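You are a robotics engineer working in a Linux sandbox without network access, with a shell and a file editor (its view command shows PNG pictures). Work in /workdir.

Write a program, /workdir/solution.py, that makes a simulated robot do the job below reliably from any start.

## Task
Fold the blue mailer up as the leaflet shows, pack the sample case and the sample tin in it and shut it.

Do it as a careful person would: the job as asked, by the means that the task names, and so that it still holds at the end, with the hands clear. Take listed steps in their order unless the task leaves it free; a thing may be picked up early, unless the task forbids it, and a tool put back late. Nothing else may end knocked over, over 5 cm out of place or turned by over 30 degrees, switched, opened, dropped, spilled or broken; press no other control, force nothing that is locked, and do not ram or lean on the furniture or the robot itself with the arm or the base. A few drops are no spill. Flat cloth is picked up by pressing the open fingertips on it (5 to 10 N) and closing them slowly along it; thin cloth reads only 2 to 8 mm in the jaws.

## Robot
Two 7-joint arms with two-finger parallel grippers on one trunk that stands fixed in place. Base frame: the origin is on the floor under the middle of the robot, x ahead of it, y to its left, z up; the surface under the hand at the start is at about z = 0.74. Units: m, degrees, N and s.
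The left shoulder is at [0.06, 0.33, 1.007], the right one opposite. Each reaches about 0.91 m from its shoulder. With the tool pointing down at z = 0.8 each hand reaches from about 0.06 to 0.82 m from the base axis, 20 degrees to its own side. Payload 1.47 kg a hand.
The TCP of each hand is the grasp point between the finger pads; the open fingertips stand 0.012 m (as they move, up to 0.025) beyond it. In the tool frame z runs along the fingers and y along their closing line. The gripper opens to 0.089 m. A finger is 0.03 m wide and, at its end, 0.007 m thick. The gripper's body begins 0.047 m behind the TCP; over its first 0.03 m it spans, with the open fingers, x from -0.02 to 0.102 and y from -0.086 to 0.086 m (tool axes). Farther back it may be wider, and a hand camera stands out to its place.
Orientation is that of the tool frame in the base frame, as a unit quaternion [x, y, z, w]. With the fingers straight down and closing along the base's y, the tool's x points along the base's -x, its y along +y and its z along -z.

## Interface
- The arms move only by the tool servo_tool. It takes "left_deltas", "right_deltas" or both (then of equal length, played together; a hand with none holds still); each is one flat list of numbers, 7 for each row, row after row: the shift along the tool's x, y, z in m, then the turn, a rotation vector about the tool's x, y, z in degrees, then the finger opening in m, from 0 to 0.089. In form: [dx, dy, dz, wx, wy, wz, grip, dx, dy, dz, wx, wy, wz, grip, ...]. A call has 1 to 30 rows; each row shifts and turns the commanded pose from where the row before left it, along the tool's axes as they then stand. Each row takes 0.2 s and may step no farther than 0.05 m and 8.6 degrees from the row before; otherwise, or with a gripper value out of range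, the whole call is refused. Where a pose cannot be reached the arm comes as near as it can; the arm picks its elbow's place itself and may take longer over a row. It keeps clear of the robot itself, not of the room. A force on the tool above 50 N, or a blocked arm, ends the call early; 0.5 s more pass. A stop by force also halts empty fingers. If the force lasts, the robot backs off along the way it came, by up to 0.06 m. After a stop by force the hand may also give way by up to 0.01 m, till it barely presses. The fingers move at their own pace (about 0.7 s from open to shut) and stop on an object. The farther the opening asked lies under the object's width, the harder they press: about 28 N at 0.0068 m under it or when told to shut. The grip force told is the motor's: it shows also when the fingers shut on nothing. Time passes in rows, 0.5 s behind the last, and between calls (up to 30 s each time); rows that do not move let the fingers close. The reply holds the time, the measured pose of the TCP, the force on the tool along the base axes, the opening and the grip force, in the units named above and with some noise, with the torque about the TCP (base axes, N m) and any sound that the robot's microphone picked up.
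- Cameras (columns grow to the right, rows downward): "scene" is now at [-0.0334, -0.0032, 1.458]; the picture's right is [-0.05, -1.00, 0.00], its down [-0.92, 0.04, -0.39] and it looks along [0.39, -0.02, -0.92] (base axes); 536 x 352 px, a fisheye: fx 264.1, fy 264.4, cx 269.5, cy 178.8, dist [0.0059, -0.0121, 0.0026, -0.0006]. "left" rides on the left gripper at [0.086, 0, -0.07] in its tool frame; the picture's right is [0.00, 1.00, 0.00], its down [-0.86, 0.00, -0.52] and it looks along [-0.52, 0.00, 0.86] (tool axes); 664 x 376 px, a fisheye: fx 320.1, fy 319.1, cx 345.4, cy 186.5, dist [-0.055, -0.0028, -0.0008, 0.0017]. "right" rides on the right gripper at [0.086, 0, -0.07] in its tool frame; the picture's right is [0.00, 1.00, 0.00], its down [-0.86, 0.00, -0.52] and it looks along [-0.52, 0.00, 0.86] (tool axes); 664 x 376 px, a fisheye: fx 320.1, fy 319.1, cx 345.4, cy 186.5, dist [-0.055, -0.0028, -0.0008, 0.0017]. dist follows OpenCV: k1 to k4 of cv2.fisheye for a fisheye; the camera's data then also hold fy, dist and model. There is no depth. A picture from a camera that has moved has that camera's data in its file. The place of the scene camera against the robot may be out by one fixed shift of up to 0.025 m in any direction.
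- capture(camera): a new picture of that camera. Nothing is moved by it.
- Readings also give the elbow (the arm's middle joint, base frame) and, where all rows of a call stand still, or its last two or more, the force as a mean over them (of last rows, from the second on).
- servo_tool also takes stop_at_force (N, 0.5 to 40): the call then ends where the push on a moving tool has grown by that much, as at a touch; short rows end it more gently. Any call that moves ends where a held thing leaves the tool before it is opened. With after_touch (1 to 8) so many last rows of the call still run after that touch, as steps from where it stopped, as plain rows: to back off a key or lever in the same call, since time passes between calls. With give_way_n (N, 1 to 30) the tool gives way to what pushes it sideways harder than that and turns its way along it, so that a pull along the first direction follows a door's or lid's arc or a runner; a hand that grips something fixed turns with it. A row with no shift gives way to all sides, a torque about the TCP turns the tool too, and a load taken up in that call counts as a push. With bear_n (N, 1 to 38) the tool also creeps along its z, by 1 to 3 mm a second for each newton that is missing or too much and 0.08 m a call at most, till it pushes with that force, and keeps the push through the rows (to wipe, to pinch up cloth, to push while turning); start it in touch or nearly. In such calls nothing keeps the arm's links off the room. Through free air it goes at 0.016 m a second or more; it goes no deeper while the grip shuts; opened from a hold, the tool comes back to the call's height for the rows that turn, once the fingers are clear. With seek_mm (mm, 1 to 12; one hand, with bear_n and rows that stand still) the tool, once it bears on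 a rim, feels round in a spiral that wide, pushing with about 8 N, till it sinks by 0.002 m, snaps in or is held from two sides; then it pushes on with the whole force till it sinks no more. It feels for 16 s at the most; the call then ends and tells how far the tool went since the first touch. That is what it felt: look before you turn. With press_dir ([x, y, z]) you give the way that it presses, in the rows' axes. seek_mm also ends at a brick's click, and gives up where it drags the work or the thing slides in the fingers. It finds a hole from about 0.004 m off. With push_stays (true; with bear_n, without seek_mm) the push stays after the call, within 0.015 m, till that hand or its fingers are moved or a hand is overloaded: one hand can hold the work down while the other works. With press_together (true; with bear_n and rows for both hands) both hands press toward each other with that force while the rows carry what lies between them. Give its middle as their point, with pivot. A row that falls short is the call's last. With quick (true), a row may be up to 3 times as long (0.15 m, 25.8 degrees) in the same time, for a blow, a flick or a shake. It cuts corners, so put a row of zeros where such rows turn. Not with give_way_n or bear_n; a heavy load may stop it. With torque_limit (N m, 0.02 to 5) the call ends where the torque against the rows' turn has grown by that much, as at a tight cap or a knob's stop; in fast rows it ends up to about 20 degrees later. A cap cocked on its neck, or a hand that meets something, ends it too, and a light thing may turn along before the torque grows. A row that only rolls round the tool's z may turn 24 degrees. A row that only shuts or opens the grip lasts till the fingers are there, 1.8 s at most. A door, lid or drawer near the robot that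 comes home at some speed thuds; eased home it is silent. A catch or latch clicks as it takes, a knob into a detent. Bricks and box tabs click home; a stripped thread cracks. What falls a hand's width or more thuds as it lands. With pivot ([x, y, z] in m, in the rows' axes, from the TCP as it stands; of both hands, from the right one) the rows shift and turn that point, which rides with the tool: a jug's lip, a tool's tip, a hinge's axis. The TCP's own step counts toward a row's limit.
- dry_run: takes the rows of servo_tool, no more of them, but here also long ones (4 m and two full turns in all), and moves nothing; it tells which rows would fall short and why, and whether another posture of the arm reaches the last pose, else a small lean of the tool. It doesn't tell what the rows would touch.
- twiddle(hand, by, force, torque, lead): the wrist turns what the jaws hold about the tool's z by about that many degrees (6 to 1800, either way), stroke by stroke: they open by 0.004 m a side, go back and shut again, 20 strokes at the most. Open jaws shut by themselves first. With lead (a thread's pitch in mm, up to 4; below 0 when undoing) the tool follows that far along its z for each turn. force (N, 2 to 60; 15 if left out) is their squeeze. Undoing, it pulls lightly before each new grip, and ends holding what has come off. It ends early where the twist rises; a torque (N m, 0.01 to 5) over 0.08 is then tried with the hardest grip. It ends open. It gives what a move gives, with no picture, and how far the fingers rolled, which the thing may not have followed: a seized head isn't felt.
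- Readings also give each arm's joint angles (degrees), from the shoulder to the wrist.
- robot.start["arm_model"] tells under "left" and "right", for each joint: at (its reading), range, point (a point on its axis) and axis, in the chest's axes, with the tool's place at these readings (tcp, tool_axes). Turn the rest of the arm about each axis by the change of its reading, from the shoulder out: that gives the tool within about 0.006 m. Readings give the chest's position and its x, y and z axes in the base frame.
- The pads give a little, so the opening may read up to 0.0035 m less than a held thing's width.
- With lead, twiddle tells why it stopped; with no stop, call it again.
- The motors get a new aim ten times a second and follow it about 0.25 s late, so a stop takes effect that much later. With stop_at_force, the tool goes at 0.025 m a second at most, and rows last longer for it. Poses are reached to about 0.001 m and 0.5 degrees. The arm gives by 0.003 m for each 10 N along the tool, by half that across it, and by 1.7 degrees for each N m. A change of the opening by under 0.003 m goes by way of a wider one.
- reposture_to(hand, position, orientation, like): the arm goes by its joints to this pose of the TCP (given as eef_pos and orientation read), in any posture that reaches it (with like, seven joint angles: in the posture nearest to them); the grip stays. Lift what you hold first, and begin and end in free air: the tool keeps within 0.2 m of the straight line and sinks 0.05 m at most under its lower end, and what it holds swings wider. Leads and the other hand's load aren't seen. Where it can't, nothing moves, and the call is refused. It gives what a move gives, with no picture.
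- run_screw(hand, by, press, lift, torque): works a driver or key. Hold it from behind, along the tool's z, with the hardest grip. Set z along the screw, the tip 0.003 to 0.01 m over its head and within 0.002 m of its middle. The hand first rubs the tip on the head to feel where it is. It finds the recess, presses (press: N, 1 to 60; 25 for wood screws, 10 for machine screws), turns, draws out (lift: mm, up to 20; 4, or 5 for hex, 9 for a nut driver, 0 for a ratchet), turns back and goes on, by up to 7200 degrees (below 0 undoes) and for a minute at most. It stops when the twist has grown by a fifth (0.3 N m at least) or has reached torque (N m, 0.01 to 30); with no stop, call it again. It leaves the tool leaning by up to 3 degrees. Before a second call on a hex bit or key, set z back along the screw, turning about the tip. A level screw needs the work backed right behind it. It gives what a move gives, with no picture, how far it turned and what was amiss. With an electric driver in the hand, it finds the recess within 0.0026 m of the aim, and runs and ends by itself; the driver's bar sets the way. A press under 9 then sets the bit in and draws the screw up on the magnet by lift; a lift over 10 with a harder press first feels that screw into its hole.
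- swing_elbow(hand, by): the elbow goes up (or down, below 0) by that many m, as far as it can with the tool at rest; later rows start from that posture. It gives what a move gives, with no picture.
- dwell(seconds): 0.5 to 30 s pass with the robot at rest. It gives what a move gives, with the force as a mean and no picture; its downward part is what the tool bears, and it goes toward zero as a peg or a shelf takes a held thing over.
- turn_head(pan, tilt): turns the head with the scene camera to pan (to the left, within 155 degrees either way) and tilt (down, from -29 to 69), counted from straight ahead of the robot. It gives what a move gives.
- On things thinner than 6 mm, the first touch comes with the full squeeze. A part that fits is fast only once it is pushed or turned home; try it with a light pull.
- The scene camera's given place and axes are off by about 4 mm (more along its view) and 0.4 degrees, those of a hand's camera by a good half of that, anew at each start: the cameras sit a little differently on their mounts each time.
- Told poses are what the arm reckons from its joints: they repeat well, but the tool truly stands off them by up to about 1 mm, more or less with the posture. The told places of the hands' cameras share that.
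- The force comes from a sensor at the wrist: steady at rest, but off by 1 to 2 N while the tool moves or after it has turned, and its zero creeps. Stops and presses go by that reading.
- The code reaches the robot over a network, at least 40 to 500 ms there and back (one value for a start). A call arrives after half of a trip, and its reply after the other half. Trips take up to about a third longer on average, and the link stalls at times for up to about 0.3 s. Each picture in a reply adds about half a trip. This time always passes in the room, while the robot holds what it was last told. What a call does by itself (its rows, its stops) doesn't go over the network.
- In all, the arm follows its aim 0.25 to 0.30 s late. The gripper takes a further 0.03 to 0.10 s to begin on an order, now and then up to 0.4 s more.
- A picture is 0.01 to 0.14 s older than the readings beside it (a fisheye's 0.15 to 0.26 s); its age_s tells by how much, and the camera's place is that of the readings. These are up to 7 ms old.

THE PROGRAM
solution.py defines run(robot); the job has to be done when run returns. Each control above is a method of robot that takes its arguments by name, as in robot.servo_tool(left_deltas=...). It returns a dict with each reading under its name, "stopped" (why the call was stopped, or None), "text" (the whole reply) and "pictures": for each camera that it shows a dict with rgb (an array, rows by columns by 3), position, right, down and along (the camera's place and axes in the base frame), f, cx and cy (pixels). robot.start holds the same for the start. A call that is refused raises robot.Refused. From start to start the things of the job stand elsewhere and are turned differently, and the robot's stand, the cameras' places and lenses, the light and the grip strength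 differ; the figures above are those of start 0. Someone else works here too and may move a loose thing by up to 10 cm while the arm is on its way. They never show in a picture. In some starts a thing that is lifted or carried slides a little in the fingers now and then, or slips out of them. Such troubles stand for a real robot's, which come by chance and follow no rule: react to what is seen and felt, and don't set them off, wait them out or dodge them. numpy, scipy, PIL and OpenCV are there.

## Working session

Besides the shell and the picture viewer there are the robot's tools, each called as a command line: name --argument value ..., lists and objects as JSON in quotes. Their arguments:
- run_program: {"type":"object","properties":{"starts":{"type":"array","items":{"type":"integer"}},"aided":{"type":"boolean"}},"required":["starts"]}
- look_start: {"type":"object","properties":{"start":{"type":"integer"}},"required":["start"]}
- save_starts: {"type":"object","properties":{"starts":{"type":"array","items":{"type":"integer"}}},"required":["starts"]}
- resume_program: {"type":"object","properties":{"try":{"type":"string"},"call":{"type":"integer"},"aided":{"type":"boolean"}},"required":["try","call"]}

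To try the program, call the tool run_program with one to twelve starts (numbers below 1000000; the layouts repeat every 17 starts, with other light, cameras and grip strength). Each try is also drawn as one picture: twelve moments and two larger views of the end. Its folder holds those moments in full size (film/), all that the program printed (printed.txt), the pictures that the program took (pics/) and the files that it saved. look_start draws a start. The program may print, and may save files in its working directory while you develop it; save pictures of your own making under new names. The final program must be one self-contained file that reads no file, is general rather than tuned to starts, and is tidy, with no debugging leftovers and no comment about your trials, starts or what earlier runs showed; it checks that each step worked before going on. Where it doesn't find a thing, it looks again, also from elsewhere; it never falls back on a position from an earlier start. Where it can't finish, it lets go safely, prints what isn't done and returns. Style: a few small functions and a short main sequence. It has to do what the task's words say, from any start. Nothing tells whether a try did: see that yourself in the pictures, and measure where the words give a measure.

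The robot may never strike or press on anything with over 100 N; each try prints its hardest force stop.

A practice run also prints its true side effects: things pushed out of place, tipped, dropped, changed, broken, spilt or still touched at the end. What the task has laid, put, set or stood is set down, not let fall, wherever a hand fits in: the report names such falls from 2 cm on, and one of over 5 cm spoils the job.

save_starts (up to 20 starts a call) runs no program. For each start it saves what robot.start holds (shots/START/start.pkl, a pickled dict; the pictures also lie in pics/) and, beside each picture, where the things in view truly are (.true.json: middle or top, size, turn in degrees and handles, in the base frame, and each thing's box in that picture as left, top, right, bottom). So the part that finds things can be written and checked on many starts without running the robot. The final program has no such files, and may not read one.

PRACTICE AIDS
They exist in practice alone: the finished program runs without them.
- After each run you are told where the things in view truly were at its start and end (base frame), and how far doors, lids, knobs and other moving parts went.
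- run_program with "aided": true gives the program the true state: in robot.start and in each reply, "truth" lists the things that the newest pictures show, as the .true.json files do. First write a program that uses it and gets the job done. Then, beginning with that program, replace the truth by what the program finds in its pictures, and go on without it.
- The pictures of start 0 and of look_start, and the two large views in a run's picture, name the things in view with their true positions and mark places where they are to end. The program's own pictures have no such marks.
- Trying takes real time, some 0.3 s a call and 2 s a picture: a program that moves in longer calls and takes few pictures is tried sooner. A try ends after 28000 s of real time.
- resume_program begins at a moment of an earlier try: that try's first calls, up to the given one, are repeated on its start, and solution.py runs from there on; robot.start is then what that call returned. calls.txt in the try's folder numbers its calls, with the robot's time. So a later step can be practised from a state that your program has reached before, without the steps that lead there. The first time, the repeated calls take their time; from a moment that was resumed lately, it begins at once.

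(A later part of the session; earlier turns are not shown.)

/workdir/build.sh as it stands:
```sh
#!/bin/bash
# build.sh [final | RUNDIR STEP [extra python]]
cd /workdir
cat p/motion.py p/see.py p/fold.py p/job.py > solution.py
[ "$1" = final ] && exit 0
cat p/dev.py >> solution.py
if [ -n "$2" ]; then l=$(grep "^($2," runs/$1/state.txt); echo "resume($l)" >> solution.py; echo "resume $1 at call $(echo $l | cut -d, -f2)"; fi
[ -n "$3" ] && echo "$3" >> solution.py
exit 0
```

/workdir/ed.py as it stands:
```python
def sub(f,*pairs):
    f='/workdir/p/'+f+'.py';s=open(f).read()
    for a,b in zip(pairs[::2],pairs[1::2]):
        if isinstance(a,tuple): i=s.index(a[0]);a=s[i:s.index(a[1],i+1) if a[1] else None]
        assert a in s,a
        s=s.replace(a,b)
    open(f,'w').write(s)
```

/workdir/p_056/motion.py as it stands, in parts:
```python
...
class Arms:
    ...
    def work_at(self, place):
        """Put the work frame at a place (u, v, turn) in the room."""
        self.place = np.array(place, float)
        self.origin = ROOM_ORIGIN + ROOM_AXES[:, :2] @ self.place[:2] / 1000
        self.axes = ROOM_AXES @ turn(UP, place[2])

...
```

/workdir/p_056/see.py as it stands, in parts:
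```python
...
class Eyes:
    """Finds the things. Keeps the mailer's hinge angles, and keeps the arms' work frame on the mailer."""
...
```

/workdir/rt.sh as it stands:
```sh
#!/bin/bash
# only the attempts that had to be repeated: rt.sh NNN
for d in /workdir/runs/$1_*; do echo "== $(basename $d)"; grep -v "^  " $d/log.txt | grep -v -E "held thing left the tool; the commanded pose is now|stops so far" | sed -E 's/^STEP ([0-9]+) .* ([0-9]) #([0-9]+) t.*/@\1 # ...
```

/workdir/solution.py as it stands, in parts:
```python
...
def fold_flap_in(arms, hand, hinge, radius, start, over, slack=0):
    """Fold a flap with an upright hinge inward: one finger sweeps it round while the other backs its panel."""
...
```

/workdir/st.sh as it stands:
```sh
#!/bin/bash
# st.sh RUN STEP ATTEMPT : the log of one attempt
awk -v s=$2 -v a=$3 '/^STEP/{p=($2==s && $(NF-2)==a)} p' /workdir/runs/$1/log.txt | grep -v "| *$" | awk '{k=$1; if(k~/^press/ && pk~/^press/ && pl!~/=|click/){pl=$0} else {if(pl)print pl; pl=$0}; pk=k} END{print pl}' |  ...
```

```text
truly, at the start (base frame, m): blue mailer middle [0.562, -0.114, 0.741], turned 154.0 degrees; sample case middle [0.492, -0.48, 0.749], turned 8.0 degrees; blue mailer inside top [0.56, -0.117, 0.743], turned 154.0 degrees; sample tin middle [0.683, 0.192, 0.749], turned -119.0 degrees; blue mailer right front ear middle [0.496, 0.012, 0.741], turned to -0.0 degrees (shut 90.0, open 0.0); blue mailer front wall middle [0.599, -0.037, 0.741], turned to 0.0 degrees (shut 90.0, open 0.0); blue mailer right outer wall middle [0.449, -0.059, 0.741], turned to -0.0 degrees (shut 90.0, open 0.0); blue mailer right wall top middle [0.418, -0.044, 0.741], turned to 0.0 degrees (shut 90.0, open 0.0); blue mailer right inner wall middle [0.387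, -0.029, 0.741], turned to 0.0 degrees (shut 90.0, open 0.0); blue mailer right lid wing middle [0.393, -0.22, 0.741], turned to 0.0 degrees (shut 90.0, open 0.0); blue mailer right back ear middle [0.423, -0.14, 0.741], turned to 0.0 degrees (shut 90.0, open 0.0); blue mailer tuck flap middle [0.453, -0.338, 0.741], turned to -0.0 degrees (shut 90.0, open 0.0); blue mailer lid middle [0.488, -0.266, 0.741], turned to -0.0 degrees (shut 90.0, open 0.0); blue mailer left front ear middle [0.701, -0.087, 0.741], turned to -0.0 degrees (shut 90.0, open 0.0); blue mailer back wall middle [0.525, -0.191, 0.741], turned to -0.0 degrees (shut 90.0, open 0.0); blue mailer left outer wall middle [0.674, -0.168, 0.741], turned to -0.0 degrees (shut 90.0, open 0.0)
truly, at the end (base frame, m): blue mailer left wall top middle [0.517, 0.084, 0.804], turned to 92.6 degrees (shut 90.0, open 0.0); blue mailer right wall top middle [0.517, -0.096, 0.804], turned to 92.6 degrees (shut 90.0, open 0.0); blue mailer left outer wall middle [0.517, 0.087, 0.773], turned to 89.6 degrees (shut 90.0, open 0.0); blue mailer right outer wall middle [0.517, -0.1, 0.773], turned to 89.6 degrees (shut 90.0, open 0.0); blue mailer left lid wing middle [0.518, 0.074, 0.779], turned to 95.3 degrees (shut 90.0, open 0.0); blue mailer left inner wall middle [0.517, 0.08, 0.773], turned to 86.8 degrees (shut 90.0, open 0.0); blue mailer right lid wing middle [0.518, -0.086, 0.779], turned to 95.6 degrees (shut 90.0, open 0.0); blue mailer right inner wall middle [0.517, -0.093, 0.773], turned to 86.7 degrees (shut 90.0, open 0.0); blue mailer lid middle [0.517, -0.006, 0.802], turned to 91.3 degrees (shut 90.0, open 0.0); blue mailer back wall middle [0.57, -0.006, 0.773], turned to 91.2 degrees (shut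 90.0, open 0.0); blue mailer front wall middle [0.462, -0.006, 0.773], turned to 89.1 degrees (shut 90.0, open 0.0)
truly, parts that move: blue mailer right front ear turns from 90 (shut) to 0 (open) degrees: -0 at the start, -62.7 to 155.3 on the way, 89.5 at the end; blue mailer front wall turns from 90 (shut) to 0 (open) degrees: 0 at the start, 0 to 156.2 on the way, 89.1 at the end; blue mailer right outer wall turns from 90 (shut) to 0 (open) degrees: -0 at the start, -0.1 to 90.4 on the way, 89.6 at the end; blue mailer right wall top turns from 90 (shut) to 0 (open) degrees: 0 at the start, -0.8 to 98.1 on the way, 92.6 at the end; blue mailer right inner wall turns from 90 (shut) to 0 (open) degrees: 0 at the start, 0 to 108.4 on the way, 86.7 at the end; blue mailer right lid wing turns from 90 (shut) to 0 (open) degrees: 0 at the start, 0 to 165.4 on the way, 95.6 at the end; blue mailer right back ear turns from 90 (shut) to 0 (open) degrees: 0 at the start, -60.6 to 154.8 on the way, 89.5 at the end; blue mailer tuck flap turns from 90 (shut) to 0 (open) degrees: -0 at the start, -0 to 115.2 on the way, 88.3 at the end
The mailer is folded, packed and shut.

start 46: the program ran to its end; ended at 1096 s after 542 calls; force stops 0; side effects: none; picture: runs/056_start46/film.png
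truly, at the start (base frame, m): blue mailer middle [0.507, -0.112, 0.741], turned -68.0 degrees; sample case middle [0.468, -0.44, 0.749], turned 178.0 degrees; blue mailer inside top [0.51, -0.111, 0.743], turned -68.0 degrees; sample tin middle [0.486, 0.216, 0.749], turned -115.0 degrees; blue mailer left inner wall middle [0.433, 0.067, 0.741], turned to 0.0 degrees (shut 90.0, open 0.0); blue mailer right front ear middle [0.472, -0.249, 0.741], turned to -0.0 degrees (shut 90.0, open 0.0); blue mailer left wall top middle [0.446, 0.036, 0.741], turned to 0.0 degrees (shut 90.0, open 0.0); blue mailer left outer wall middle [0.459, 0.003, 0.741], turned to -0.0 degrees (shut 90.0, open 0.0); blue mailer right wall top middle [0.568, -0.26, 0.741], turned to 0.0 degrees (shut 90.0, open 0.0); blue mailer right outer wall middle [0.554, -0.228, 0.741], turned to -0.0 degrees (shut 90.0, open 0.0); blue mailer right inner wall middle [0.581, -0.292, 0.741], turned to 0.0 degrees (shut 90.0, open 0.0); blue mailer left back ear middle [0.541, 0.025, 0.741], turned to 0.0 degrees (shut 90.0, open 0.0); blue mailer front wall middle [0.428, -0.145, 0.741], turned to 0.0 degrees (shut 90.0, open 0.0); blue mailer left front ear middle [0.385, -0.039, 0.741], turned to -0.0 degrees (shut 90.0, open 0.0); blue mailer left lid wing middle [0.623, 0.05, 0.741], turned to 0.0 degrees (shut 90.0, open 0.0); blue mailer right back ear middle [0.628, -0.185, 0.741], turned to 0.0 degrees (shut 90.0, open 0.0)
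truly, at the end (base frame, m): blue mailer left wall top middle [0.518, 0.084, 0.804], turned to 92.9 degrees (shut 90.0, open 0.0); blue mailer right wall top middle [0.52, -0.096, 0.804], turned to 93.2 degrees (shut 90.0, open 0.0); blue mailer left outer wall middle [0.518, 0.087, 0.773], turned to 89.6 degrees (shut 90.0, open 0.0); blue mailer right outer wall middle [0.52, -0.1, 0.773], turned to 89.6 degrees (shut 90.0, open 0.0); blue mailer left lid wing middle [0.519, 0.074, 0.779], turned to 94.0 degrees (shut 90.0, open 0.0); blue mailer left inner wall middle [0.518, 0.08, 0.773], turned to 86.5 degrees (shut 90.0, open 0.0); blue mailer right inner wall middle [0.52, -0.093, 0.773], turned to 86.2 degrees (shut 90.0, open 0.0); blue mailer right lid wing middle [0.521, -0.084, 0.779], turned to 100.7 degrees (shut 90.0, open 0.0); blue mailer lid middle [0.519, -0.006, 0.802], turned to 91.3 degrees (shut 90.0, open 0.0); blue mailer back wall middle [0.572, -0.006, 0.773], turned to 91.2 degrees (shut 90.0, open 0.0); blue mailer front wall middle [0.464, -0.007, 0.773], turned to 89.1 degrees (shut 90.0, open 0.0); leaflet middle [0.892, 0.064, 0.873], turned -78.0 degrees
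truly, parts that move: blue mailer left inner wall turns from 90 (shut) to 0 (open) degrees: 0 at the start, 0 to 110 on the way, 86.5 at the end; blue mailer right front ear turns from 90 (shut) to 0 (open) degrees: -0 at the start, -54.5 to 156.4 on the way, 89.5 at the end; blue mailer left wall top turns from 90 (shut) to 0 (open) degrees: 0 at the start, -0.4 to 98.1 on the way, 92.9 at the end; blue mailer left outer wall turns from 90 (shut) to 0 (open) degrees: -0 at the start, -0.1 to 90.4 on the way, 89.6 at the end; blue mailer right wall top turns from 90 (shut) to 0 (open) degrees: 0 at the start, -0.6 to 98.1 on the way, 93.2 at the end; blue mailer right outer wall turns from 90 (shut) to 0 (open) degrees: -0 at the start, -0.1 to 90.4 on the way, 89.6 at the end; blue mailer right inner wall turns from 90 (shut) to 0 (open) degrees: 0 at the start, 0 to 109.5 on the way, 86.2 at the end; blue mailer left back ear turns from 90 (shut) to 0 (open) degrees: 0 at the start, -67.9 to 156.1 on the way, 89.7 at the end
The mailer is folded, packed and shut.

start 47: the program ran to its end; ended at 1189 s after 577 calls; force stops 0; side effects: none; picture: runs/056_start47/film.png
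truly, at the start (base frame, m): blue mailer middle [0.597, -0.028, 0.741], turned 143.0 degrees; sample case middle [0.725, -0.355, 0.749], turned -106.0 degrees; blue mailer inside top [0.594, -0.031, 0.743], turned 143.0 degrees; sample tin middle [0.464, 0.376, 0.749], turned 141.0 degrees; blue mailer right front ear middle [0.557, 0.108, 0.741], turned to -0.0 degrees (shut 90.0, open 0.0); blue mailer right inner wall middle [0.442, 0.09, 0.741], turned to 0.0 degrees (shut 90.0, open 0.0); blue mailer right wall top middle [0.47, 0.069, 0.741], turned to 0.0 degrees (shut 90.0, open 0.0); blue mailer right outer wall middle [0.497, 0.048, 0.741], turned to -0.0 degrees (shut 90.0, open 0.0); blue mailer front wall middle [0.648, 0.04, 0.741], turned to 0.0 degrees (shut 90.0, open 0.0); blue mailer right back ear middle [0.455, -0.026, 0.741], turned to 0.0 degrees (shut 90.0, open 0.0); blue mailer back wall middle [0.545, -0.096, 0.741], turned to -0.0 degrees (shut 90.0, open 0.0); blue mailer right lid wing middle [0.41, -0.099, 0.741], turned to 0.0 degrees (shut 90.0, open 0.0); blue mailer left front ear middle [0.738, -0.03, 0.741], turned to -0.0 degrees (shut 90.0, open 0.0); blue mailer lid middle [0.494, -0.163, 0.741], turned to -0.0 degrees (shut 90.0, open 0.0); blue mailer left outer wall middle [0.696, -0.104, 0.741], turned to -0.0 degrees (shut 90.0, open 0.0)
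truly, at the end (base frame, m): blue mailer left wall top middle [0.524, 0.084, 0.804], turned to 93.3 degrees (shut 90.0, open 0.0); blue mailer right wall top middle [0.522, -0.097, 0.804], turned to 93.2 degrees (shut 90.0, open 0.0); blue mailer left outer wall middle [0.524, 0.087, 0.773], turned to 89.6 degrees (shut 90.0, open 0.0); blue mailer right outer wall middle [0.522, -0.1, 0.773], turned to 89.6 degrees (shut 90.0, open 0.0); blue mailer left lid wing middle [0.525, 0.074, 0.779], turned to 94.3 degrees (shut 90.0, open 0.0); blue mailer left inner wall middle [0.524, 0.08, 0.773], turned to 86.0 degrees (shut 90.0, open 0.0); blue mailer right inner wall middle [0.522, -0.093, 0.773], turned to 86.2 degrees (shut 90.0, open 0.0); blue mailer right lid wing middle [0.524, -0.086, 0.779], turned to 97.5 degrees (shut 90.0, open 0.0); blue mailer lid middle [0.523, -0.007, 0.802], turned to 91.4 degrees (shut 90.0, open 0.0); blue mailer back wall middle [0.576, -0.007, 0.773], turned to 91.2 degrees (shut 90.0, open 0.0); blue mailer front wall middle [0.469, -0.006, 0.773], turned to 89.1 degrees (shut 90.0, open 0.0)
truly, parts that move: blue mailer right front ear turns from 90 (shut) to 0 (open) degrees: -0 at the start, -60.7 to 157.4 on the way, 89.5 at the end; blue mailer right inner wall turns from 90 (shut) to 0 (open) degrees: 0 at the start, 0 to 108.9 on the way, 86.2 at the end; blue mailer right wall top turns from 90 (shut) to 0 (open) degrees: 0 at the start, -0.1 to 98.1 on the way, 93.2 at the end; blue mailer right outer wall turns from 90 (shut) to 0 (open) degrees: -0 at the start, -0.1 to 90.4 on the way, 89.6 at the end; blue mailer front wall turns from 90 (shut) to 0 (open) degrees: 0 at the start, 0 to 155.6 on the way, 89.1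 at the end; blue mailer right back ear turns from 90 (shut) to 0 (open) degrees: 0 at the start, -68.8 to 156.2 on the way, 89.5 at the end; blue mailer back wall turns from 90 (shut) to 0 (open) degrees: -0 at the start, -0 to 158.1 on the way, 91.2 at the end; blue mailer right lid wing turns from 90 (shut) to 0 (open) degrees: 0 at the start, 0 to 166.5 on the way, 97.5 at the end
The mailer is folded, packed and shut.

start 48: the program ran to its end; ended at 1259 s after 582 calls; force stops 0; side effects: none; picture: runs/056_start48/film.png
truly, at the start (base frame, m): blue mailer middle [0.675, -0.05, 0.741], turned 122.0 degrees; sample case middle [0.591, -0.43, 0.749], turned 55.0 degrees; blue mailer inside top [0.671, -0.052, 0.743], turned 122.0 degrees; sample tin middle [0.581, 0.282, 0.749], turned -95.0 degrees; blue mailer right inner wall middle [0.571, 0.115, 0.741], turned to 0.0 degrees (shut 90.0, open 0.0); blue mailer right wall top middle [0.59, 0.086, 0.741], turned to 0.0 degrees (shut 90.0, open 0.0); blue mailer right back ear middle [0.543, 0.002, 0.741], turned to 0.0 degrees (shut 90.0, open 0.0); blue mailer right lid wing middle [0.475, -0.051, 0.741], turned to 0.0 degrees (shut 90.0, open 0.0); blue mailer right outer wall middle [0.608, 0.056, 0.741], turned to -0.0 degrees (shut 90.0, open 0.0); blue mailer right front ear middle [0.685, 0.092, 0.741], turned to -0.0 degrees (shut 90.0, open 0.0); blue mailer back wall middle [0.602, -0.095, 0.741], turned to -0.0 degrees (shut 90.0, open 0.0); blue mailer lid middle [0.531, -0.14, 0.741], turned to -0.0 degrees (shut 90.0, open 0.0); blue mailer tuck flap middle [0.463, -0.182, 0.741], turned to -0.0 degrees (shut 90.0, open 0.0); blue mailer front wall middle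 [0.747, -0.004, 0.741], turned to 0.0 degrees (shut 90.0, open 0.0)
truly, at the end (base frame, m): blue mailer right wall top middle [0.524, -0.094, 0.804], turned to 93.1 degrees (shut 90.0, open 0.0); blue mailer left wall top middle [0.517, 0.087, 0.804], turned to 93.3 degrees (shut 90.0, open 0.0); blue mailer left outer wall middle [0.517, 0.09, 0.773], turned to 89.6 degrees (shut 90.0, open 0.0); blue mailer right outer wall middle [0.524, -0.097, 0.773], turned to 89.6 degrees (shut 90.0, open 0.0); blue mailer left inner wall middle [0.517, 0.083, 0.773], turned to 86.1 degrees (shut 90.0, open 0.0); blue mailer right inner wall middle [0.524, -0.09, 0.773], turned to 86.2 degrees (shut 90.0, open 0.0); blue mailer left lid wing middle [0.519, 0.076, 0.779], turned to 96.3 degrees (shut 90.0, open 0.0); blue mailer right lid wing middle [0.525, -0.082, 0.779], turned to 98.2 degrees (shut 90.0, open 0.0); blue mailer lid middle [0.521, -0.004, 0.802], turned to 91.3 degrees (shut 90.0, open 0.0); blue mailer back wall middle [0.574, -0.002, 0.773], turned to 91.2 degrees (shut 90.0, open 0.0); blue mailer front wall middle [0.466, -0.006, 0.773], turned to 89.1 degrees (shut 90.0, open 0.0)
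truly, parts that move: blue mailer right inner wall turns from 90 (shut) to 0 (open) degrees: 0 at the start, 0 to 109.7 on the way, 86.2 at the end; blue mailer right wall top turns from 90 (shut) to 0 (open) degrees: 0 at the start, -0.1 to 98.2 on the way, 93.1 at the end; blue mailer right back ear turns from 90 (shut) to 0 (open) degrees: 0 at the start, -68 to 156.7 on the way, 89.5 at the end; blue mailer right lid wing turns from 90 (shut) to 0 (open) degrees: 0 at the start, 0 to 167 on the way, 98.2 at the end; blue mailer right outer wall turns from 90 (shut) to 0 (open) degrees: -0 at the start, -0.1 to 90.4 on the way, 89.6 at the end; blue mailer right front ear turns from 90 (shut) to 0 (open) degrees: -0 at the start, -66.6 to 156.9 on the way, 89.5 at the end; blue mailer back wall turns from 90 (shut) to 0 (open) degrees: -0 at the start, -0 to 157.9 on the way, 91.2 at the end; blue mailer lid turns from 90 (shut) to 0 (open) degrees: -0 at the start, -65.1 to 91.4 on the way, 91.3 at the end
The mailer is folded, packed and shut.

start 49: the program ran to its end; ended at 1095 s after 543 calls; force stops 0; side effects: none; picture: runs/056_start49/film.png
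truly, at the start (base frame, m): blue mailer middle [0.529, -0.096, 0.741], turned -113.0 degrees; sample case middle [0.536, -0.392, 0.749], turned 131.0 degrees; blue mailer inside top [0.533, -0.098, 0.743], turned -113.0 degrees; sample tin middle [0.672, 0.278, 0.749], turned -75.0 degrees; blue mailer right inner wall middle [0.454, -0.275, 0.741], turned to 0.0 degrees (shut 90.0, open 0.0); blue mailer right wall top middle [0.467, -0.244, 0.741], turned to 0.0 degrees (shut 90.0, open 0.0); blue mailer right front ear middle [0.408, -0.168, 0.741], turned to -0.0 degrees (shut 90.0, open 0.0); blue mailer right outer wall middle [0.481, -0.211, 0.741], turned to -0.0 degrees (shut 90.0, open 0.0); blue mailer right back ear middle [0.562, -0.234, 0.741], turned to 0.0 degrees (shut 90.0, open 0.0); blue mailer front wall middle [0.451, -0.063, 0.741], turned to 0.0 degrees (shut 90.0, open 0.0); blue mailer back wall middle [0.608, -0.13, 0.741], turned to -0.0 degrees (shut 90.0, open 0.0); blue mailer right lid wing middle [0.644, -0.259, 0.741], turned to 0.0 degrees (shut 90.0, open 0.0)
truly, at the end (base frame, m): blue mailer right wall top middle [0.519, -0.095, 0.804], turned to 93.1 degrees (shut 90.0, open 0.0); blue mailer left wall top middle [0.516, 0.086, 0.804], turned to 93.0 degrees (shut 90.0, open 0.0); blue mailer right outer wall middle [0.519, -0.098, 0.773], turned to 89.6 degrees (shut 90.0, open 0.0); blue mailer left outer wall middle [0.516, 0.089, 0.773], turned to 89.6 degrees (shut 90.0, open 0.0); blue mailer right lid wing middle [0.52, -0.084, 0.779], turned to 95.7 degrees (shut 90.0, open 0.0); blue mailer right inner wall middle [0.519, -0.091, 0.773], turned to 86.3 degrees (shut 90.0, open 0.0); blue mailer left lid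 wing middle [0.517, 0.076, 0.779], turned to 94.0 degrees (shut 90.0, open 0.0); blue mailer left inner wall middle [0.516, 0.082, 0.773], turned to 86.3 degrees (shut 90.0, open 0.0); blue mailer lid middle [0.518, -0.004, 0.802], turned to 91.3 degrees (shut 90.0, open 0.0); blue mailer back wall middle [0.571, -0.004, 0.773], turned to 91.2 degrees (shut 90.0, open 0.0); blue mailer front wall middle [0.463, -0.005, 0.773], turned to 89.1 degrees (shut 90.0, open 0.0)
truly, parts that move: blue mailer right inner wall turns from 90 (shut) to 0 (open) degrees: 0 at the start, 0 to 109.6 on the way, 86.3 at the end; blue mailer right wall top turns from 90 (shut) to 0 (open) degrees: 0 at the start, -0.4 to 98.3 on the way, 93.1 at the end; blue mailer right front ear turns from 90 (shut) to 0 (open) degrees: -0 at the start, -53.3 to 157.6 on the way, 89.5 at the end; blue mailer right outer wall turns from 90 (shut) to 0 (open) degrees: -0 at the start, -0.1 to 90.4 on the way, 89.6 at the end; blue mailer right back ear turns from 90 (shut) to 0 (open) degrees: 0 at the start, -63.8 to 158.2 on the way, 89.5 at the end; blue mailer front wall turns from 90 (shut) to 0 (open) degrees: 0 at the start, 0 to 153.4 on the way, 89.1 at the end; blue mailer back wall turns from 90 (shut) to 0 (open) degrees: -0 at the start, -0 to 156.6 on the way, 91.2 at the end; blue mailer right lid wing turns from 90 (shut) to 0 (open) degrees: 0 at the start, 0 to 165.7 on the way, 95.7 at the end
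The mailer is folded, packed and shut.

start 50: the program ran to its end; ended at 1081 s after 532 calls; force stops 0; side effects: none; picture: runs/056_start50/film.png
truly, at the start (base frame, m): blue mailer middle [0.47, -0.192, 0.741], turned -116.0 degrees; sample case middle [0.57, -0.462, 0.749], turned -163.0 degrees; blue mailer inside top [0.474, -0.193, 0.743], turned -116.0 degrees; sample tin middle [0.566, 0.215, 0.749], turned 52.0 degrees; blue mailer right back ear middle [0.495, -0.331, 0.741], turned to 0.0 degrees (shut 90.0, open 0.0); blue mailer right inner wall middle [0.384, -0.365, 0.741], turned to 0.0 degrees (shut 90.0, open 0.0); blue mailer right wall top middle [0.399, -0.335, 0.741], turned to 0.0 degrees (shut 90.0, open 0.0); blue mailer right lid wing middle [0.575, -0.361, 0.741], turned to 0.0 degrees (shut 90.0, open 0.0); blue mailer right outer wall middle [0.415, -0.304, 0.741], turned to -0.0 degrees (shut 90.0, open 0.0); blue mailer left front ear middle [0.445, -0.052, 0.741], turned to -0.0 degrees (shut 90.0, open 0.0); blue mailer right front ear middle [0.344, -0.256, 0.741], turned to -0.0 degrees (shut 90.0, open 0.0); blue mailer back wall middle [0.547, -0.23, 0.741], turned to -0.0 degrees (shut 90.0, open 0.0); blue mailer left inner wall middle [0.557, -0.018, 0.741], turned to 0.0 degrees (shut 90.0, open 0.0); blue mailer left wall top middle [0.541, -0.048, 0.741], turned to 0.0 degrees (shut 90.0, open 0.0); blue mailer lid middle [0.622, -0.267, 0.741], turned to -0.0 degrees (shut 90.0, open 0.0); blue mailer left outer wall middle [0.526, -0.08, 0.741], turned to -0.0 degrees (shut 90.0, open 0.0)
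truly, at the end (base frame, m): blue mailer left wall top middle [0.519, 0.082, 0.804], turned to 92.6 degrees (shut 90.0, open 0.0); blue mailer right wall top middle [0.52, -0.098, 0.804], turned to 93.3 degrees (shut 90.0, open 0.0); blue mailer left outer wall middle [0.519, 0.085, 0.773], turned to 89.6 degrees (shut 90.0, open 0.0); blue mailer right outer wall middle [0.52, -0.102, 0.773], turned to 89.6 degrees (shut 90.0, open 0.0); blue mailer left lid wing middle [0.52, 0.072, 0.779], turned to 94.0 degrees (shut 90.0, open 0.0); blue mailer left inner wall middle [0.519, 0.078, 0.773], turned to 86.7 degrees (shut 90.0, open 0.0); blue mailer right lid wing middle [0.521, -0.088, 0.779], turned to 95.4 degrees (shut 90.0, open 0.0); blue mailer right inner wall middle [0.52, -0.094, 0.773], turned to 86.0 degrees (shut 90.0, open 0.0); blue mailer lid middle [0.52, -0.008, 0.802], turned to 91.3 degrees (shut 90.0, open 0.0); blue mailer back wall middle [0.573, -0.008, 0.773], turned to 91.2 degrees (shut 90.0, open 0.0); blue mailer tuck flap middle [0.468, -0.008, 0.772], turned to 88.3 degrees (shut 90.0, open 0.0); blue mailer front wall middle [0.465, -0.008, 0.773], turned to 89.1 degrees (shut 90.0, open 0.0); leaflet middle [0.862, -0.244, 0.873], turned -98.0 degrees
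truly, parts that move: blue mailer right back ear turns from 90 (shut) to 0 (open) degrees: 0 at the start, -68 to 154.6 on the way, 89.5 at the end; blue mailer right inner wall turns from 90 (shut) to 0 (open) degrees: 0 at the start, 0 to 108.8 on the way, 86 at the end; blue mailer right wall top turns from 90 (shut) to 0 (open) degrees: 0 at the start, -0.5 to 98.1 on the way, 93.3 at the end; blue mailer right lid wing turns from 90 (shut) to 0 (open) degrees: 0 at the start, 0 to 171.1 on the way, 95.4 at the end; blue mailer right outer wall turns from 90 (shut) to 0 (open) degrees: -0 at the start, -0.1 to 90.4 on the way, 89.6 at the end; blue mailer left front ear turns from 90 (shut) to 0 (open) degrees: -0 at the start, -58.7 to 156.7 on the way, 89.5 at the end; blue mailer right front ear turns from 90 (shut) to 0 (open) degrees: -0 at the start, -58.7 to 155.6 on the way, 89.5 at the end; blue mailer back wall turns from 90 (shut) to 0 (open) degrees: -0 at the start, -0 to 157.9 on the way, 91.2 at the end
The mailer is folded, packed and shut.
```

```bash
cd /workdir && ./rt.sh 056 260; for s in 38 43; do grep -n "^!" runs/056_start$s/log.txt | grep -v "held thing"; done
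```

```text
== 056_start28
== 056_start38
== 056_start39
@11 #210 8,545,-0 back=90 lbe=66 ERR 1.9,-2.3,0.3 lbe+7 lt+4 rbe+5 rfe+7
@11 #235 14,547,-4 back=89 lbe=67 ERR 1.4,-2.2,0.1 lbe+7 rbe+5 rfe+7
== 056_start40
== 056_start41
== 056_start43
@7 #165 ! 170 slide stopped in row 6 (left hand): the force on the tool passed its limit at 50 N (the readings EXC Blocked('stopped in row 6 (left hand): the force on the tool passed its limit at 50 N (the readings are from after the stop); the commanded pose 
@19 #468 2,484,-2  ERR 1.3,1.2,0.3 tuck-5 li+4 ri+4
== 056_start44
== 056_start46
== 056_start47
== 056_start48
== 056_start49
== 056_start50
274:! 337 roll_side stopped in row 6 (left hand): the force on the tool passed its limit at 50 N (the readings
134:! 170 slide stopped in row 6 (left hand): the force on the tool passed its limit at 50 N (the readings
```

View /workdir/runs/056_start43/film.png

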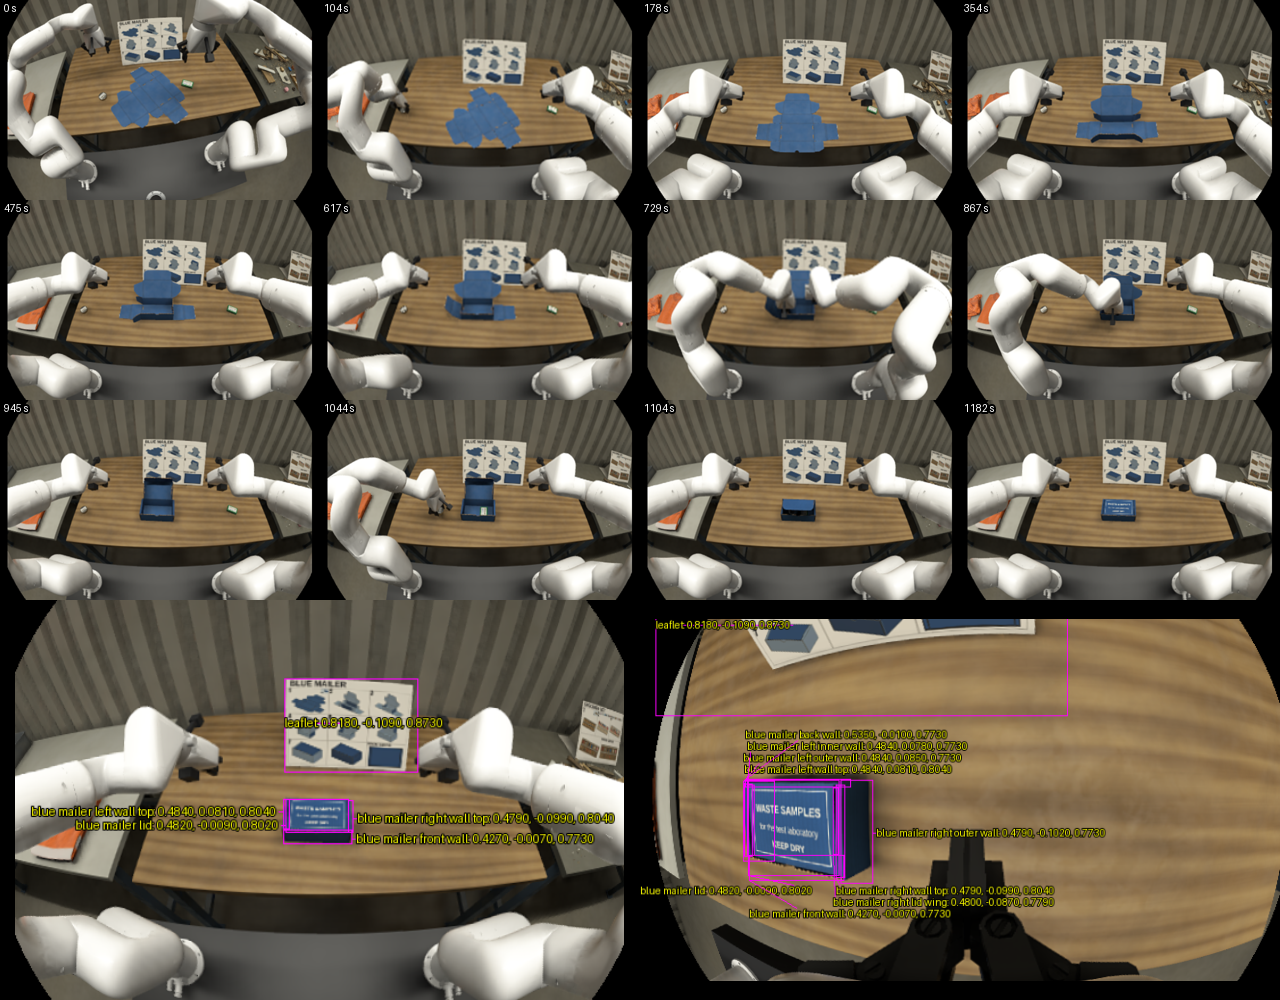

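```bash
cd /workdir && ./st.sh 056_start43 7 0; ./st.sh 056_start43 7 1; echo; ./st.sh 056_start43 19 0; echo;  for s in 28 38 39 40 41 44 46 47 48 49 50; do ./st.sh 056_start$s 7 0 | grep slide | sed -n 3,4p | cut -c1-90; done
```

```text
STEP 7 slide the mailer back from the table's edge 0 #165
slide #166 L 257,-1,11 F1,-0,-0 g0 R 255,-1,11 F-0,0,-0 g0 | -1,0,-0 
slide #169 L 240,-2,-0 F10,0,5 g0 R 238,-0,0 F8,-0,5 g0 | -1,0,-0 
slide #170 L 240,12,-0 F2,-0,1 g0 R 238,10,0 F1,-1,0 g0 | -1,12,-1 
! 170 slide stopped in row 6 (left hand): the force on the tool passed its limit at 50 N (the readings
take_stock #171 L 240,12,-0 F1,-0,-0 g0 R 238,11,1 F-0,-0,-1 g0 | -1,13,-1 
EXC Blocked('stopped in row 6 (left hand): the force on the tool passed its limit at 50 N (the readings are from after the stop); the commanded pose i
LOOK #176 -0,369,1 bad0.000 2s  ERR 0.7,0.3,0.3 
STEP 7 slide the mailer back from the table's edge 1 #176
slide #177 L 255,1,9 F0,0,-1 g0 R 255,-1,10 F-1,-0,-1 g0 | -1,-0,-0 
slide #180 L 239,0,-0 F13,0,8 g0 R 239,0,0 F11,-0,7 g0 | -0,-0,-0 
slide #181 L 236,128,-0 F7,-5,8 g0 R 242,117,0 F6,-5,7 g0 | 0,122,-2 
slide #182 L 242,130,7 F1,0,-0 g0 R 247,120,8 F-0,-0,-0 g0 | 0,123,-1 
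LOOK #188 1,491,0 bad0.000 2s  ERR 0.9,-0.5,0.4 back-6

STEP 19 pack the case 0 #468
match case left 0.55 471,503,162
match case right 0.94 481,501,153
match case right 0.90 482,500,153
put_in_box #478 R 353,8,20 F-1,0,2 g34 | -1,-2,-1 
! 478 put_in_box stopped in row 12 (right hand): the held thing left the tool; the commanded pose is now th
take_stock #479 R 355,8,20 F0,0,2 g34 | -1,-2,-1 
EXC Blocked('stopped in row 12 (right hand): the held thing left the tool; the commanded pose is now the measured one')
LOOK #484 2,484,-2 bad0.004 1s  ERR 1.3,1.2,0.3 tuck-5 li+4 ri+4

slide #145 L 239,-0,0 F8,-1,8 g0 R 239,0,0 F6,-2,8 g0 | 0,-1,-0 
slide #146 L 233,130,-0 F6,-5,8 g0 R 245,123,0 F6,-5,8 g0 | 5,126,-1 
slide #165 L 239,1,0 F10,-2,8 g0 R 238,-1,-0 F7,-1,5 g0 | -0,1,1 
slide #166 L 240,128,0 F6,-5,8 g0 R 236,133,-1 F5,-3,4 g0 | -1,132,1 
slide #141 L 240,1,0 F6,-0,2 g0 R 238,-0,-0 F7,-2,8 g0 | -1,1,0 
slide #142 L 240,127,0 F6,-2,4 g0 R 238,123,-0 F4,-5,8 g0 | -1,125,-0 
slide #163 L 240,1,0 F7,-2,7 g0 R 238,0,-0 F6,-1,4 g0 | -1,-0,0 
slide #164 L 239,76,0 F5,-6,8 g0 R 239,73,-0 F7,-3,5 g0 | -0,74,-0 
slide #150 L 240,1,-0 F9,-2,9 g0 R 238,1,0 F9,-0,8 g0 | -0,1,-0 
slide #151 L 239,132,-0 F7,-4,8 g0 R 239,124,0 F6,-5,8 g0 | -2,127,-1 
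slide #140 L 238,1,-0 F13,1,7 g0 R 240,0,-0 F9,-0,7 g0 | 0,0,0 
slide #141 L 231,136,-0 F10,-3,6 g0 R 246,118,-0 F7,-4,8 g0 | 2,127,-2 
slide #175 L 240,0,-0 F9,-1,8 g0 R 238,-0,-0 F7,-1,6 g0 | -1,-0,0 
slide #176 L 239,77,0 F7,-5,10 g0 R 239,69,-0 F6,-5,8 g0 | -1,73,-1 
slide #178 L 238,0,1 F8,-1,6 g0 R 240,-0,-0 F8,-1,6 g0 | 1,-1,-0 
slide #179 L 241,28,1 F8,-5,8 g0 R 237,24,-0 F8,-5,7 g0 | -2,25,-0 
slide #141 L 239,1,-0 F7,1,4 g0 R 238,0,0 F7,-1,4 g0 | -1,1,0 
slide #142 L 237,132,0 F4,-2,4 g0 R 241,129,1 F4,-3,4 g0 | 1,131,-0 
slide #125 L 239,0,0 F9,-1,7 g0 R 239,-1,0 F9,-1,8 g0 | -0,-1,-0 
slide #126 L 239,130,0 F8,-6,9 g0 R 239,120,0 F6,-6,10 g0 | -2,124,-1 
```

```bash
cd /workdir && ./st.sh 056_start39 11 0; ./st.sh 056_start39 11 1; ./st.sh 056_start39 11 2; echo; ./st.sh 056_start38 14 0 | head -30;  ./st.sh 056_start38 15 0 | head -30
```

```text
STEP 11 fold in the left back ear 0 #210
hover #211 R 54,-1,127 F-0,-0,0 g0 | -2,2,-0 
hover #212 R 54,-1,20 F-0,-0,-0 g0 | -2,2,-0 
pin_base #213 R 54,-1,5 F0,0,-0 g0 | -2,2,-0 
press #220 R 54,-1,3 F1,-1,23 g0 | -2,2,-0 
fold_flap_in #223 L 115,102,23 F-0,1,-1 g0 R 54,-1,3 F0,-1,23 g0 | -2,2,-0 
fold_flap_in #224 L 121,49,22 F1,1,-2 g13 R 54,-1,3 F0,-1,23 g0 | -2,2,-0 back=92 lbe=40 
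fold_flap_in #225 L 97,36,22 F3,0,-1 g35 R 54,-1,3 F1,-1,23 g0 | -2,2,-0 lbe=93 
fold_flap_in #226 L 85,55,22 F18,7,-1 g16 R 59,0,3 F8,-4,26 g0 | 5,6,-4 lbe=103 
fold_flap_in #227 L 84,55,22 F17,7,-1 g16 R 60,-0,3 F9,-4,26 g0 | 6,6,-4 
fold_flap_in #228 L 162,36,44 F-1,0,-1 g31 R 56,-2,3 F5,-5,25 g0 | 2,0,-0 lbe=60 
LOOK #235 8,545,-0 bad0.000 1s back=90 lbe=66 ERR 1.9,-2.3,0.3 lbe+7 lt+4 rbe+5 rfe+7
STEP 11 fold in the left back ear 1 #235
hover #236 R 54,-0,126 F0,-0,0 g0 | -2,2,-0 back=91 
hover #237 R 54,-2,19 F-0,-0,-0 g0 | -2,2,-0 
pin_base #238 R 54,-1,5 F0,1,0 g0 | -2,2,-0 
press #245 R 53,-1,3 F0,-2,23 g0 | -2,2,-0 
fold_flap_in #248 L 115,102,25 F-1,0,-1 g0 R 53,-0,3 F1,-2,23 g0 | -2,2,-0 
fold_flap_in #249 L 119,48,24 F-0,1,-1 g14 R 53,-1,3 F0,0,22 g0 | -2,2,-0 
fold_flap_in #250 L 97,38,24 F7,1,-1 g36 R 54,-0,3 F0,0,22 g0 | -2,3,-0 back=89 lbe=92 
fold_flap_in #251 L 85,57,25 F18,7,0 g14 R 60,-0,2 F9,-3,26 g0 | 6,7,-5 back=92 lbe=100 
fold_flap_in #252 L 84,57,24 F17,8,-1 g14 R 61,-0,2 F10,-3,26 g0 | 7,7,-5 
fold_flap_in #253 L 162,37,45 F-1,0,-1 g31 R 59,-1,3 F8,-4,25 g0 | 5,5,-4 lbe=60 
LOOK #260 14,547,-4 bad0.000 1s back=89 lbe=67 ERR 1.4,-2.2,0.1 lbe+7 rbe+5 rfe+7
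STEP 11 fold in the left back ear 2 #260
hover #261 R 54,-2,99 F0,0,0 g0 | -1,2,-0 back=91 
hover #262 R 54,-2,19 F-0,1,0 g0 | -2,2,-0 
pin_base #263 R 54,-2,4 F0,0,0 g0 | -2,2,-0 
press #270 R 54,-1,2 F1,-1,24 g0 | -2,3,-0 
fold_flap_in #273 L 116,104,24 F-1,0,-1 g0 R 54,-1,2 F1,-1,23 g0 | -2,3,-0 
fold_flap_in #274 L 120,50,24 F0,0,-2 g14 R 54,-1,2 F1,-1,23 g0 | -2,3,-0 
fold_flap_in #275 L 92,39,24 F1,1,-1 g35 R 54,-1,2 F1,-1,23 g0 | -2,3,-0 lbe=101 
fold_flap_in #276 L 65,51,24 F-2,2,-1 g11 R 54,-1,2 F1,-2,24 g0 | -2,2,0 lbe=165 
fold_flap_in #277 L 66,51,24 F-2,2,-1 g11 R 54,-1,2 F1,-2,24 g0 | -2,2,0 
fold_flap_in #278 L 163,37,44 F-0,0,-2 g31 R 54,-2,3 F1,-2,24 g0 | -3,0,1 lbe=97 
LOOK #284 14,545,-2 bad0.000 2s back=89 lbe=97 ERR 1.7,-2.2,0.1 lt+5 rbe+6 rfe+7 rt+4 ri-4

STEP 14 lock the right side wall 0 #320
hover #321 L 63,1,127 F0,0,-0 g0 | 0,1,0 
hover #322 L 63,-0,21 F0,-0,-0 g0 | 0,1,0 
pin_base #323 L 64,0,6 F0,0,0 g0 | 0,1,0 
press #330 L 63,1,3 F-0,-0,22 g0 | 1,1,0 
roll_side #333 L 63,1,3 F-0,-0,22 g0 R 247,-2,49 F0,1,0 g55 | 1,1,0 
roll_side #334 L 63,1,3 F-0,-0,22 g0 R 171,-2,50 F1,1,0 g55 | 1,1,0 ro=50 
roll_side #335 L 63,1,3 F-0,0,22 g0 R 82,0,32 F2,1,4 g27 | 1,1,0 ro=89 rt=98 ri=56 
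roll_side #336 L 63,1,3 F-0,-0,22 g0 R 81,-0,20 F1,1,3 g27 | 1,1,0 ri=62 
roll_side #337 L 63,1,4 F0,-0,1 g0 R 91,-0,22 F-0,-0,2 g10 | 1,1,0 rt=70 ri=110 
! 337 roll_side stopped in row 6 (left hand): the force on the tool passed its limit at 50 N (the readings
take_stock #338 L 63,1,4 F0,0,1 g0 R 91,-0,22 F1,0,-0 g10 | 1,2,0 
roll_side #339 L 63,1,3 F1,-0,22 g0 R 91,0,22 F1,-1,3 g10 | 1,2,0 
roll_side #340 L 63,1,3 F1,-0,22 g0 R 91,0,22 F0,-1,3 g10 | 1,2,0 
roll_side #341 L 63,1,3 F1,-0,22 g0 R 83,-0,90 F0,1,0 g50 | 1,2,0 rt=75 ri=104 
hover #342 L 63,1,3 F1,-1,22 g0 R 88,10,92 F0,1,0 g0 | 1,2,0 
seat_tabs #343 L 63,1,3 F1,-0,22 g0 R 88,10,74 F0,-0,0 g0 | 1,2,0 
press #344 L 63,1,3 F1,-0,22 g0 R 88,10,71 F0,-1,4 g0 | 1,2,0 rt=81 ri=99 click, click
press #346 L 63,1,3 F1,0,22 g0 R 87,11,70 F2,-3,18 g0 | 1,2,0 rt=87 ri=93 
press #347 L 63,1,3 F1,1,21 g0 R 86,11,69 F2,-4,23 g0 | 1,2,0 rt=94 ri=86 
press #351 L 63,1,3 F1,0,22 g0 R 86,11,69 F0,1,26 g0 | 1,2,0 
seat_tabs #352 L 63,1,3 F1,1,21 g0 R 86,11,69 F0,1,26 g0 | 1,2,0 
seat_tabs #353 L 63,1,3 F1,-0,22 g0 R 88,10,100 F0,0,-0 g0 | 1,2,0 
stand_back #354 |  lfe=89 
LOOK #360 -0,528,-0 bad0.000 2s rbe=90 rfe=90 ro=89 rt=90 ri=90 ERR -0.2,-0.9,-0.6 lfe+8 lt+4 ri+4
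STEP 15 lock the left side wall 0 #360
hover #361 R 90,1,79 F0,0,0 g0 | 0,1,0 
pin_side #362 R 90,0,67 F0,-0,-0 g0 | 0,1,0 
press #369 R 89,1,65 F1,-1,18 g0 | -0,1,1 
roll_side #372 L 247,-2,48 F1,0,-1 g55 R 89,1,65 F0,-1,19 g0 | 0,1,1 
roll_side #373 L 173,-2,49 F1,0,-1 g55 R 89,1,65 F1,-1,18 g0 | 0,1,1 lo=48 
roll_side #374 L 82,-0,31 F-1,-0,1 g26 R 89,2,65 F1,-1,18 g0 | 0,1,0 lo=89 lt=98 li=59 
roll_side #375 L 81,-0,20 F-2,-1,3 g26 R 89,2,65 F1,-1,18 g0 | 0,1,0 lbe=89 li=63 
roll_side #376 L 90,1,21 F-3,0,2 g10 R 89,2,65 F0,-1,18 g0 | -1,2,0 lt=72 li=108 
roll_side #377 L 90,1,21 F-2,0,2 g10 R 89,2,65 F0,-1,18 g0 | -1,2,0 
roll_side #378 L 83,-0,89 F0,-0,-0 g50 R 89,2,65 F1,-1,18 g0 | -1,2,0 lt=76 li=103 
hover #379 L 88,11,92 F0,-0,-0 g0 R 89,2,65 F1,-1,18 g0 | -1,2,0 
seat_tabs #380 L 88,10,74 F0,-0,-0 g0 R 89,2,65 F1,-1,18 g0 | -1,2,0 
press #381 L 87,11,72 F1,-2,6 g0 R 89,2,65 F0,-0,18 g0 | -1,2,0 lt=82 li=98 click, click
press #383 L 87,11,71 F1,-3,19 g0 R 89,2,65 F0,0,18 g0 | -1,2,0 lt=89 li=91 
press #384 L 86,11,70 F0,-2,22 g0 R 89,2,65 F0,0,18 g0 | -1,2,0 lt=94 li=87 
press #385 L 86,11,70 F1,-4,26 g0 R 89,2,65 F0,0,17 g0 | -1,2,0 
seat_tabs #386 L 86,11,70 F1,-2,25 g0 R 89,2,65 F0,0,17 g0 | -1,2,0 
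seat_tabs #387 L 88,10,99 F0,0,-0 g0 R 89,1,65 F1,-0,18 g0 | -1,2,0 
LOOK #393 1,526,-1 bad0.000 2s lbe=90 lfe=90 lo=89 lt=90 li=90 ERR -0.3,0.6,-0.4 li+4 ri+4
```

```bash
cd /workdir && cat > e_.py <<'EOF'
from ed import sub
sub('job', "32, 50, 159 + 4 * attempt)", "32, 159 + 4 * attempt, 6)", "35, 50, 169 + 3 * attempt, 10)", "35, 169 + 3 * attempt, 10)")
sub('fold', "def fold_flap_in(arms, hand, hinge, radius, start, over, slack=0):", "def fold_flap_in(arms, hand, hinge, radius, over, slack):",
 '''one finger sweeps it round while the other backs its panel."""''', '''one finger sweeps it round while the other backs its panel.

    The backing finger passes the hinge with `slack` to spare.
    """''',
 "25 * U - start * inward", "25 * U - 50 * inward")
EOF
python3 e_.py; grep -n "fold_flap_in" p/*.py; ./build.sh 056_start39 11 'STOP=12'; tail -3 solution.py | cut -c1-200
```

```text
p/fold.py:96:def fold_flap_in(arms, hand, hinge, radius, over, slack):
p/job.py:80:    fold_flap_in(arms, hand, np.array([90, 54 if wall == "back" else -54, 24]), 32, 159 + 4 * attempt, 6)
p/job.py:115:    fold_flap_in(arms, hand, np.array([82.2, 54, 102]), 35, 169 + 3 * attempt, 10)
resume 056_start39 at call  210
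    Eyes.__init__ = again
resume((11, 210, [3.1747509643586715, 546.8445032830953, -0.1936997130384272], {'back': 89.2951229047871, 'front': 90.93566304807655, 'lid': -32.90677634560923, 'tuck': 1.2979806783211862, 'left back 
STOP=12
```

resume_program --try "056_start39" --call 210 --aided true

```text
start 39: the program ran to its end; ended at 558 s after 27 calls; force stops 0; side effects: none; picture: runs/057_start39/film.png
truly, at the start (base frame, m): blue mailer middle [0.574, -0.057, 0.741], turned -73.0 degrees; sample case middle [0.767, -0.424, 0.749], turned -123.0 degrees; blue mailer inside top [0.578, -0.056, 0.743], turned -73.0 degrees; sample tin middle [0.767, 0.364, 0.749], turned -154.0 degrees
truly, at the end (base frame, m): blue mailer middle [0.547, -0.002, 0.741], turned -90.0 degrees; sample case middle [0.616, -0.479, 0.749], turned -123.0 degrees; blue mailer inside top [0.551, -0.002, 0.743], turned -90.0 degrees; sample tin middle [0.621, 0.482, 0.749], turned -154.0 degrees; blue mailer left lid wing middle [0.628, 0.102, 0.851], turned to 16.5 degrees (shut 90.0, open 0.0); blue mailer right lid wing middle [0.628, -0.106, 0.852], turned to 19.2 degrees (shut 90.0, open 0.0); blue mailer left inner wall middle [0.546, 0.192, 0.742], turned to -0.0 degrees (shut 90.0, open 0.0); blue mailer right inner wall middle [0.547, -0.196, 0.742], turned to -0.0 degrees (shut 90.0, open 0.0); blue mailer left wall top middle [0.546, 0.158, 0.742], turned to 0.0 degrees (shut 90.0, open 0.0); blue mailer right wall top middle [0.547, -0.162, 0.742], turned to 0.1 degrees (shut 90.0, open 0.0); blue mailer left back ear middle [0.578, 0.087, 0.772], turned to 90.9 degrees (shut 90.0, open 0.0); blue mailer right back ear middle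 [0.578, -0.092, 0.772], turned to 90.0 degrees (shut 90.0, open 0.0); blue mailer left front ear middle [0.517, 0.087, 0.771], turned to 92.9 degrees (shut 90.0, open 0.0); blue mailer left outer wall middle [0.547, 0.123, 0.742], turned to 0.0 degrees (shut 90.0, open 0.0); blue mailer right front ear middle [0.517, -0.091, 0.771], turned to 91.3 degrees (shut 90.0, open 0.0); blue mailer right outer wall middle [0.547, -0.127, 0.742], turned to 0.0 degrees (shut 90.0, open 0.0)
truly, parts that move: blue mailer right front ear turns from 90 (shut) to 0 (open) degrees: -0 at the start, -63.9 to 155.9 on the way, 91.3 at the end; blue mailer right inner wall turns from 90 (shut) to 0 (open) degrees: 0 at the start, 0 to 0 on the way, -0 at the end; blue mailer right wall top turns from 90 (shut) to 0 (open) degrees: 0 at the start, 0 to 0.1 on the way, 0.1 at the end; blue mailer right outer wall turns from 90 (shut) to 0 (open) degrees: -0 at the start, -0 to 0.9 on the way, 0 at the end; blue mailer left inner wall turns from 90 (shut) to 0 (open) degrees: 0 at the start, 0 to 0 on the way, -0 at the end; blue mailer left wall top turns from 90 (shut) to 0 (open) degrees: 0 at the start, 0 to 0 on the way, 0 at the end; blue mailer front wall turns from 90 (shut) to 0 (open) degrees: -0 at the start, -0 to 156.6 on the way, 90.5 at the end; blue mailer left back ear turns from 90 (shut) to 0 (open) degrees: 0 at the start, -68.2 to 154.9 on the way, 90.9 at the end
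Could not 12: dev stop. Not done: 12; 13; 14; 15; 16; 17; 18; 19; 20; 21; 22; 23.
```

```bash
cd /workdir && ./st.sh 057_start39 11 0; cat > off.py <<'EOF'
def shifted(du, dv, dt=0):
    init = Eyes.__init__
    def again(self, arms):
        init(self, arms); arms.work_at(arms.place + [du, dv, dt])
    Eyes.__init__ = again
    Eyes.confirm = lambda self: None
EOF
./build.sh 056_start39 11 "$(cat off.py)
shifted(1,-2.5); STOP=12; MAXTRY=0"
```

```text
STEP 11 fold in the left back ear 0 #210
hover #211 R 55,1,127 F2,-12,-7 g0 | -2,2,-0 rbe=90 rfe=91 rt=0 ri=-0 
hover #212 R 55,2,22 F3,-11,-8 g0 | -2,2,-0 lo=0 
pin_base #213 R 55,1,6 F-0,-0,0 g0 | -2,2,-0 
press #221 R 54,2,2 F0,-1,23 g0 | -2,2,-0 
fold_flap_in #224 L 116,104,25 F1,-1,0 g0 R 54,2,2 F-0,-1,23 g0 | -2,2,-0 lt=0 
fold_flap_in #225 L 121,51,24 F2,-0,-0 g15 R 54,2,2 F0,-1,23 g0 | -2,2,-0 back=92 lbe=38 
fold_flap_in #226 L 93,40,24 F2,-1,-0 g40 R 54,2,2 F0,-1,23 g0 | -2,2,-0 lbe=98 
fold_flap_in #227 L 68,49,25 F4,0,-0 g16 R 55,1,2 F1,-2,24 g0 | -2,2,0 back=90 lbe=155 
fold_flap_in #228 L 68,49,25 F3,0,-0 g16 R 55,1,2 F1,-2,24 g0 | -2,2,0 
fold_flap_in #229 L 163,40,44 F1,-1,0 g38 R 54,1,2 F1,-2,24 g0 | -2,1,0 back=88 lbe=91 
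LOOK #236 4,545,0 bad0.000 2s back=86 lbe=93 ERR 1.6,-2.2,0.1 lt+4 rbe+5 rfe+7 ri-4
resume 056_start39 at call  210
```

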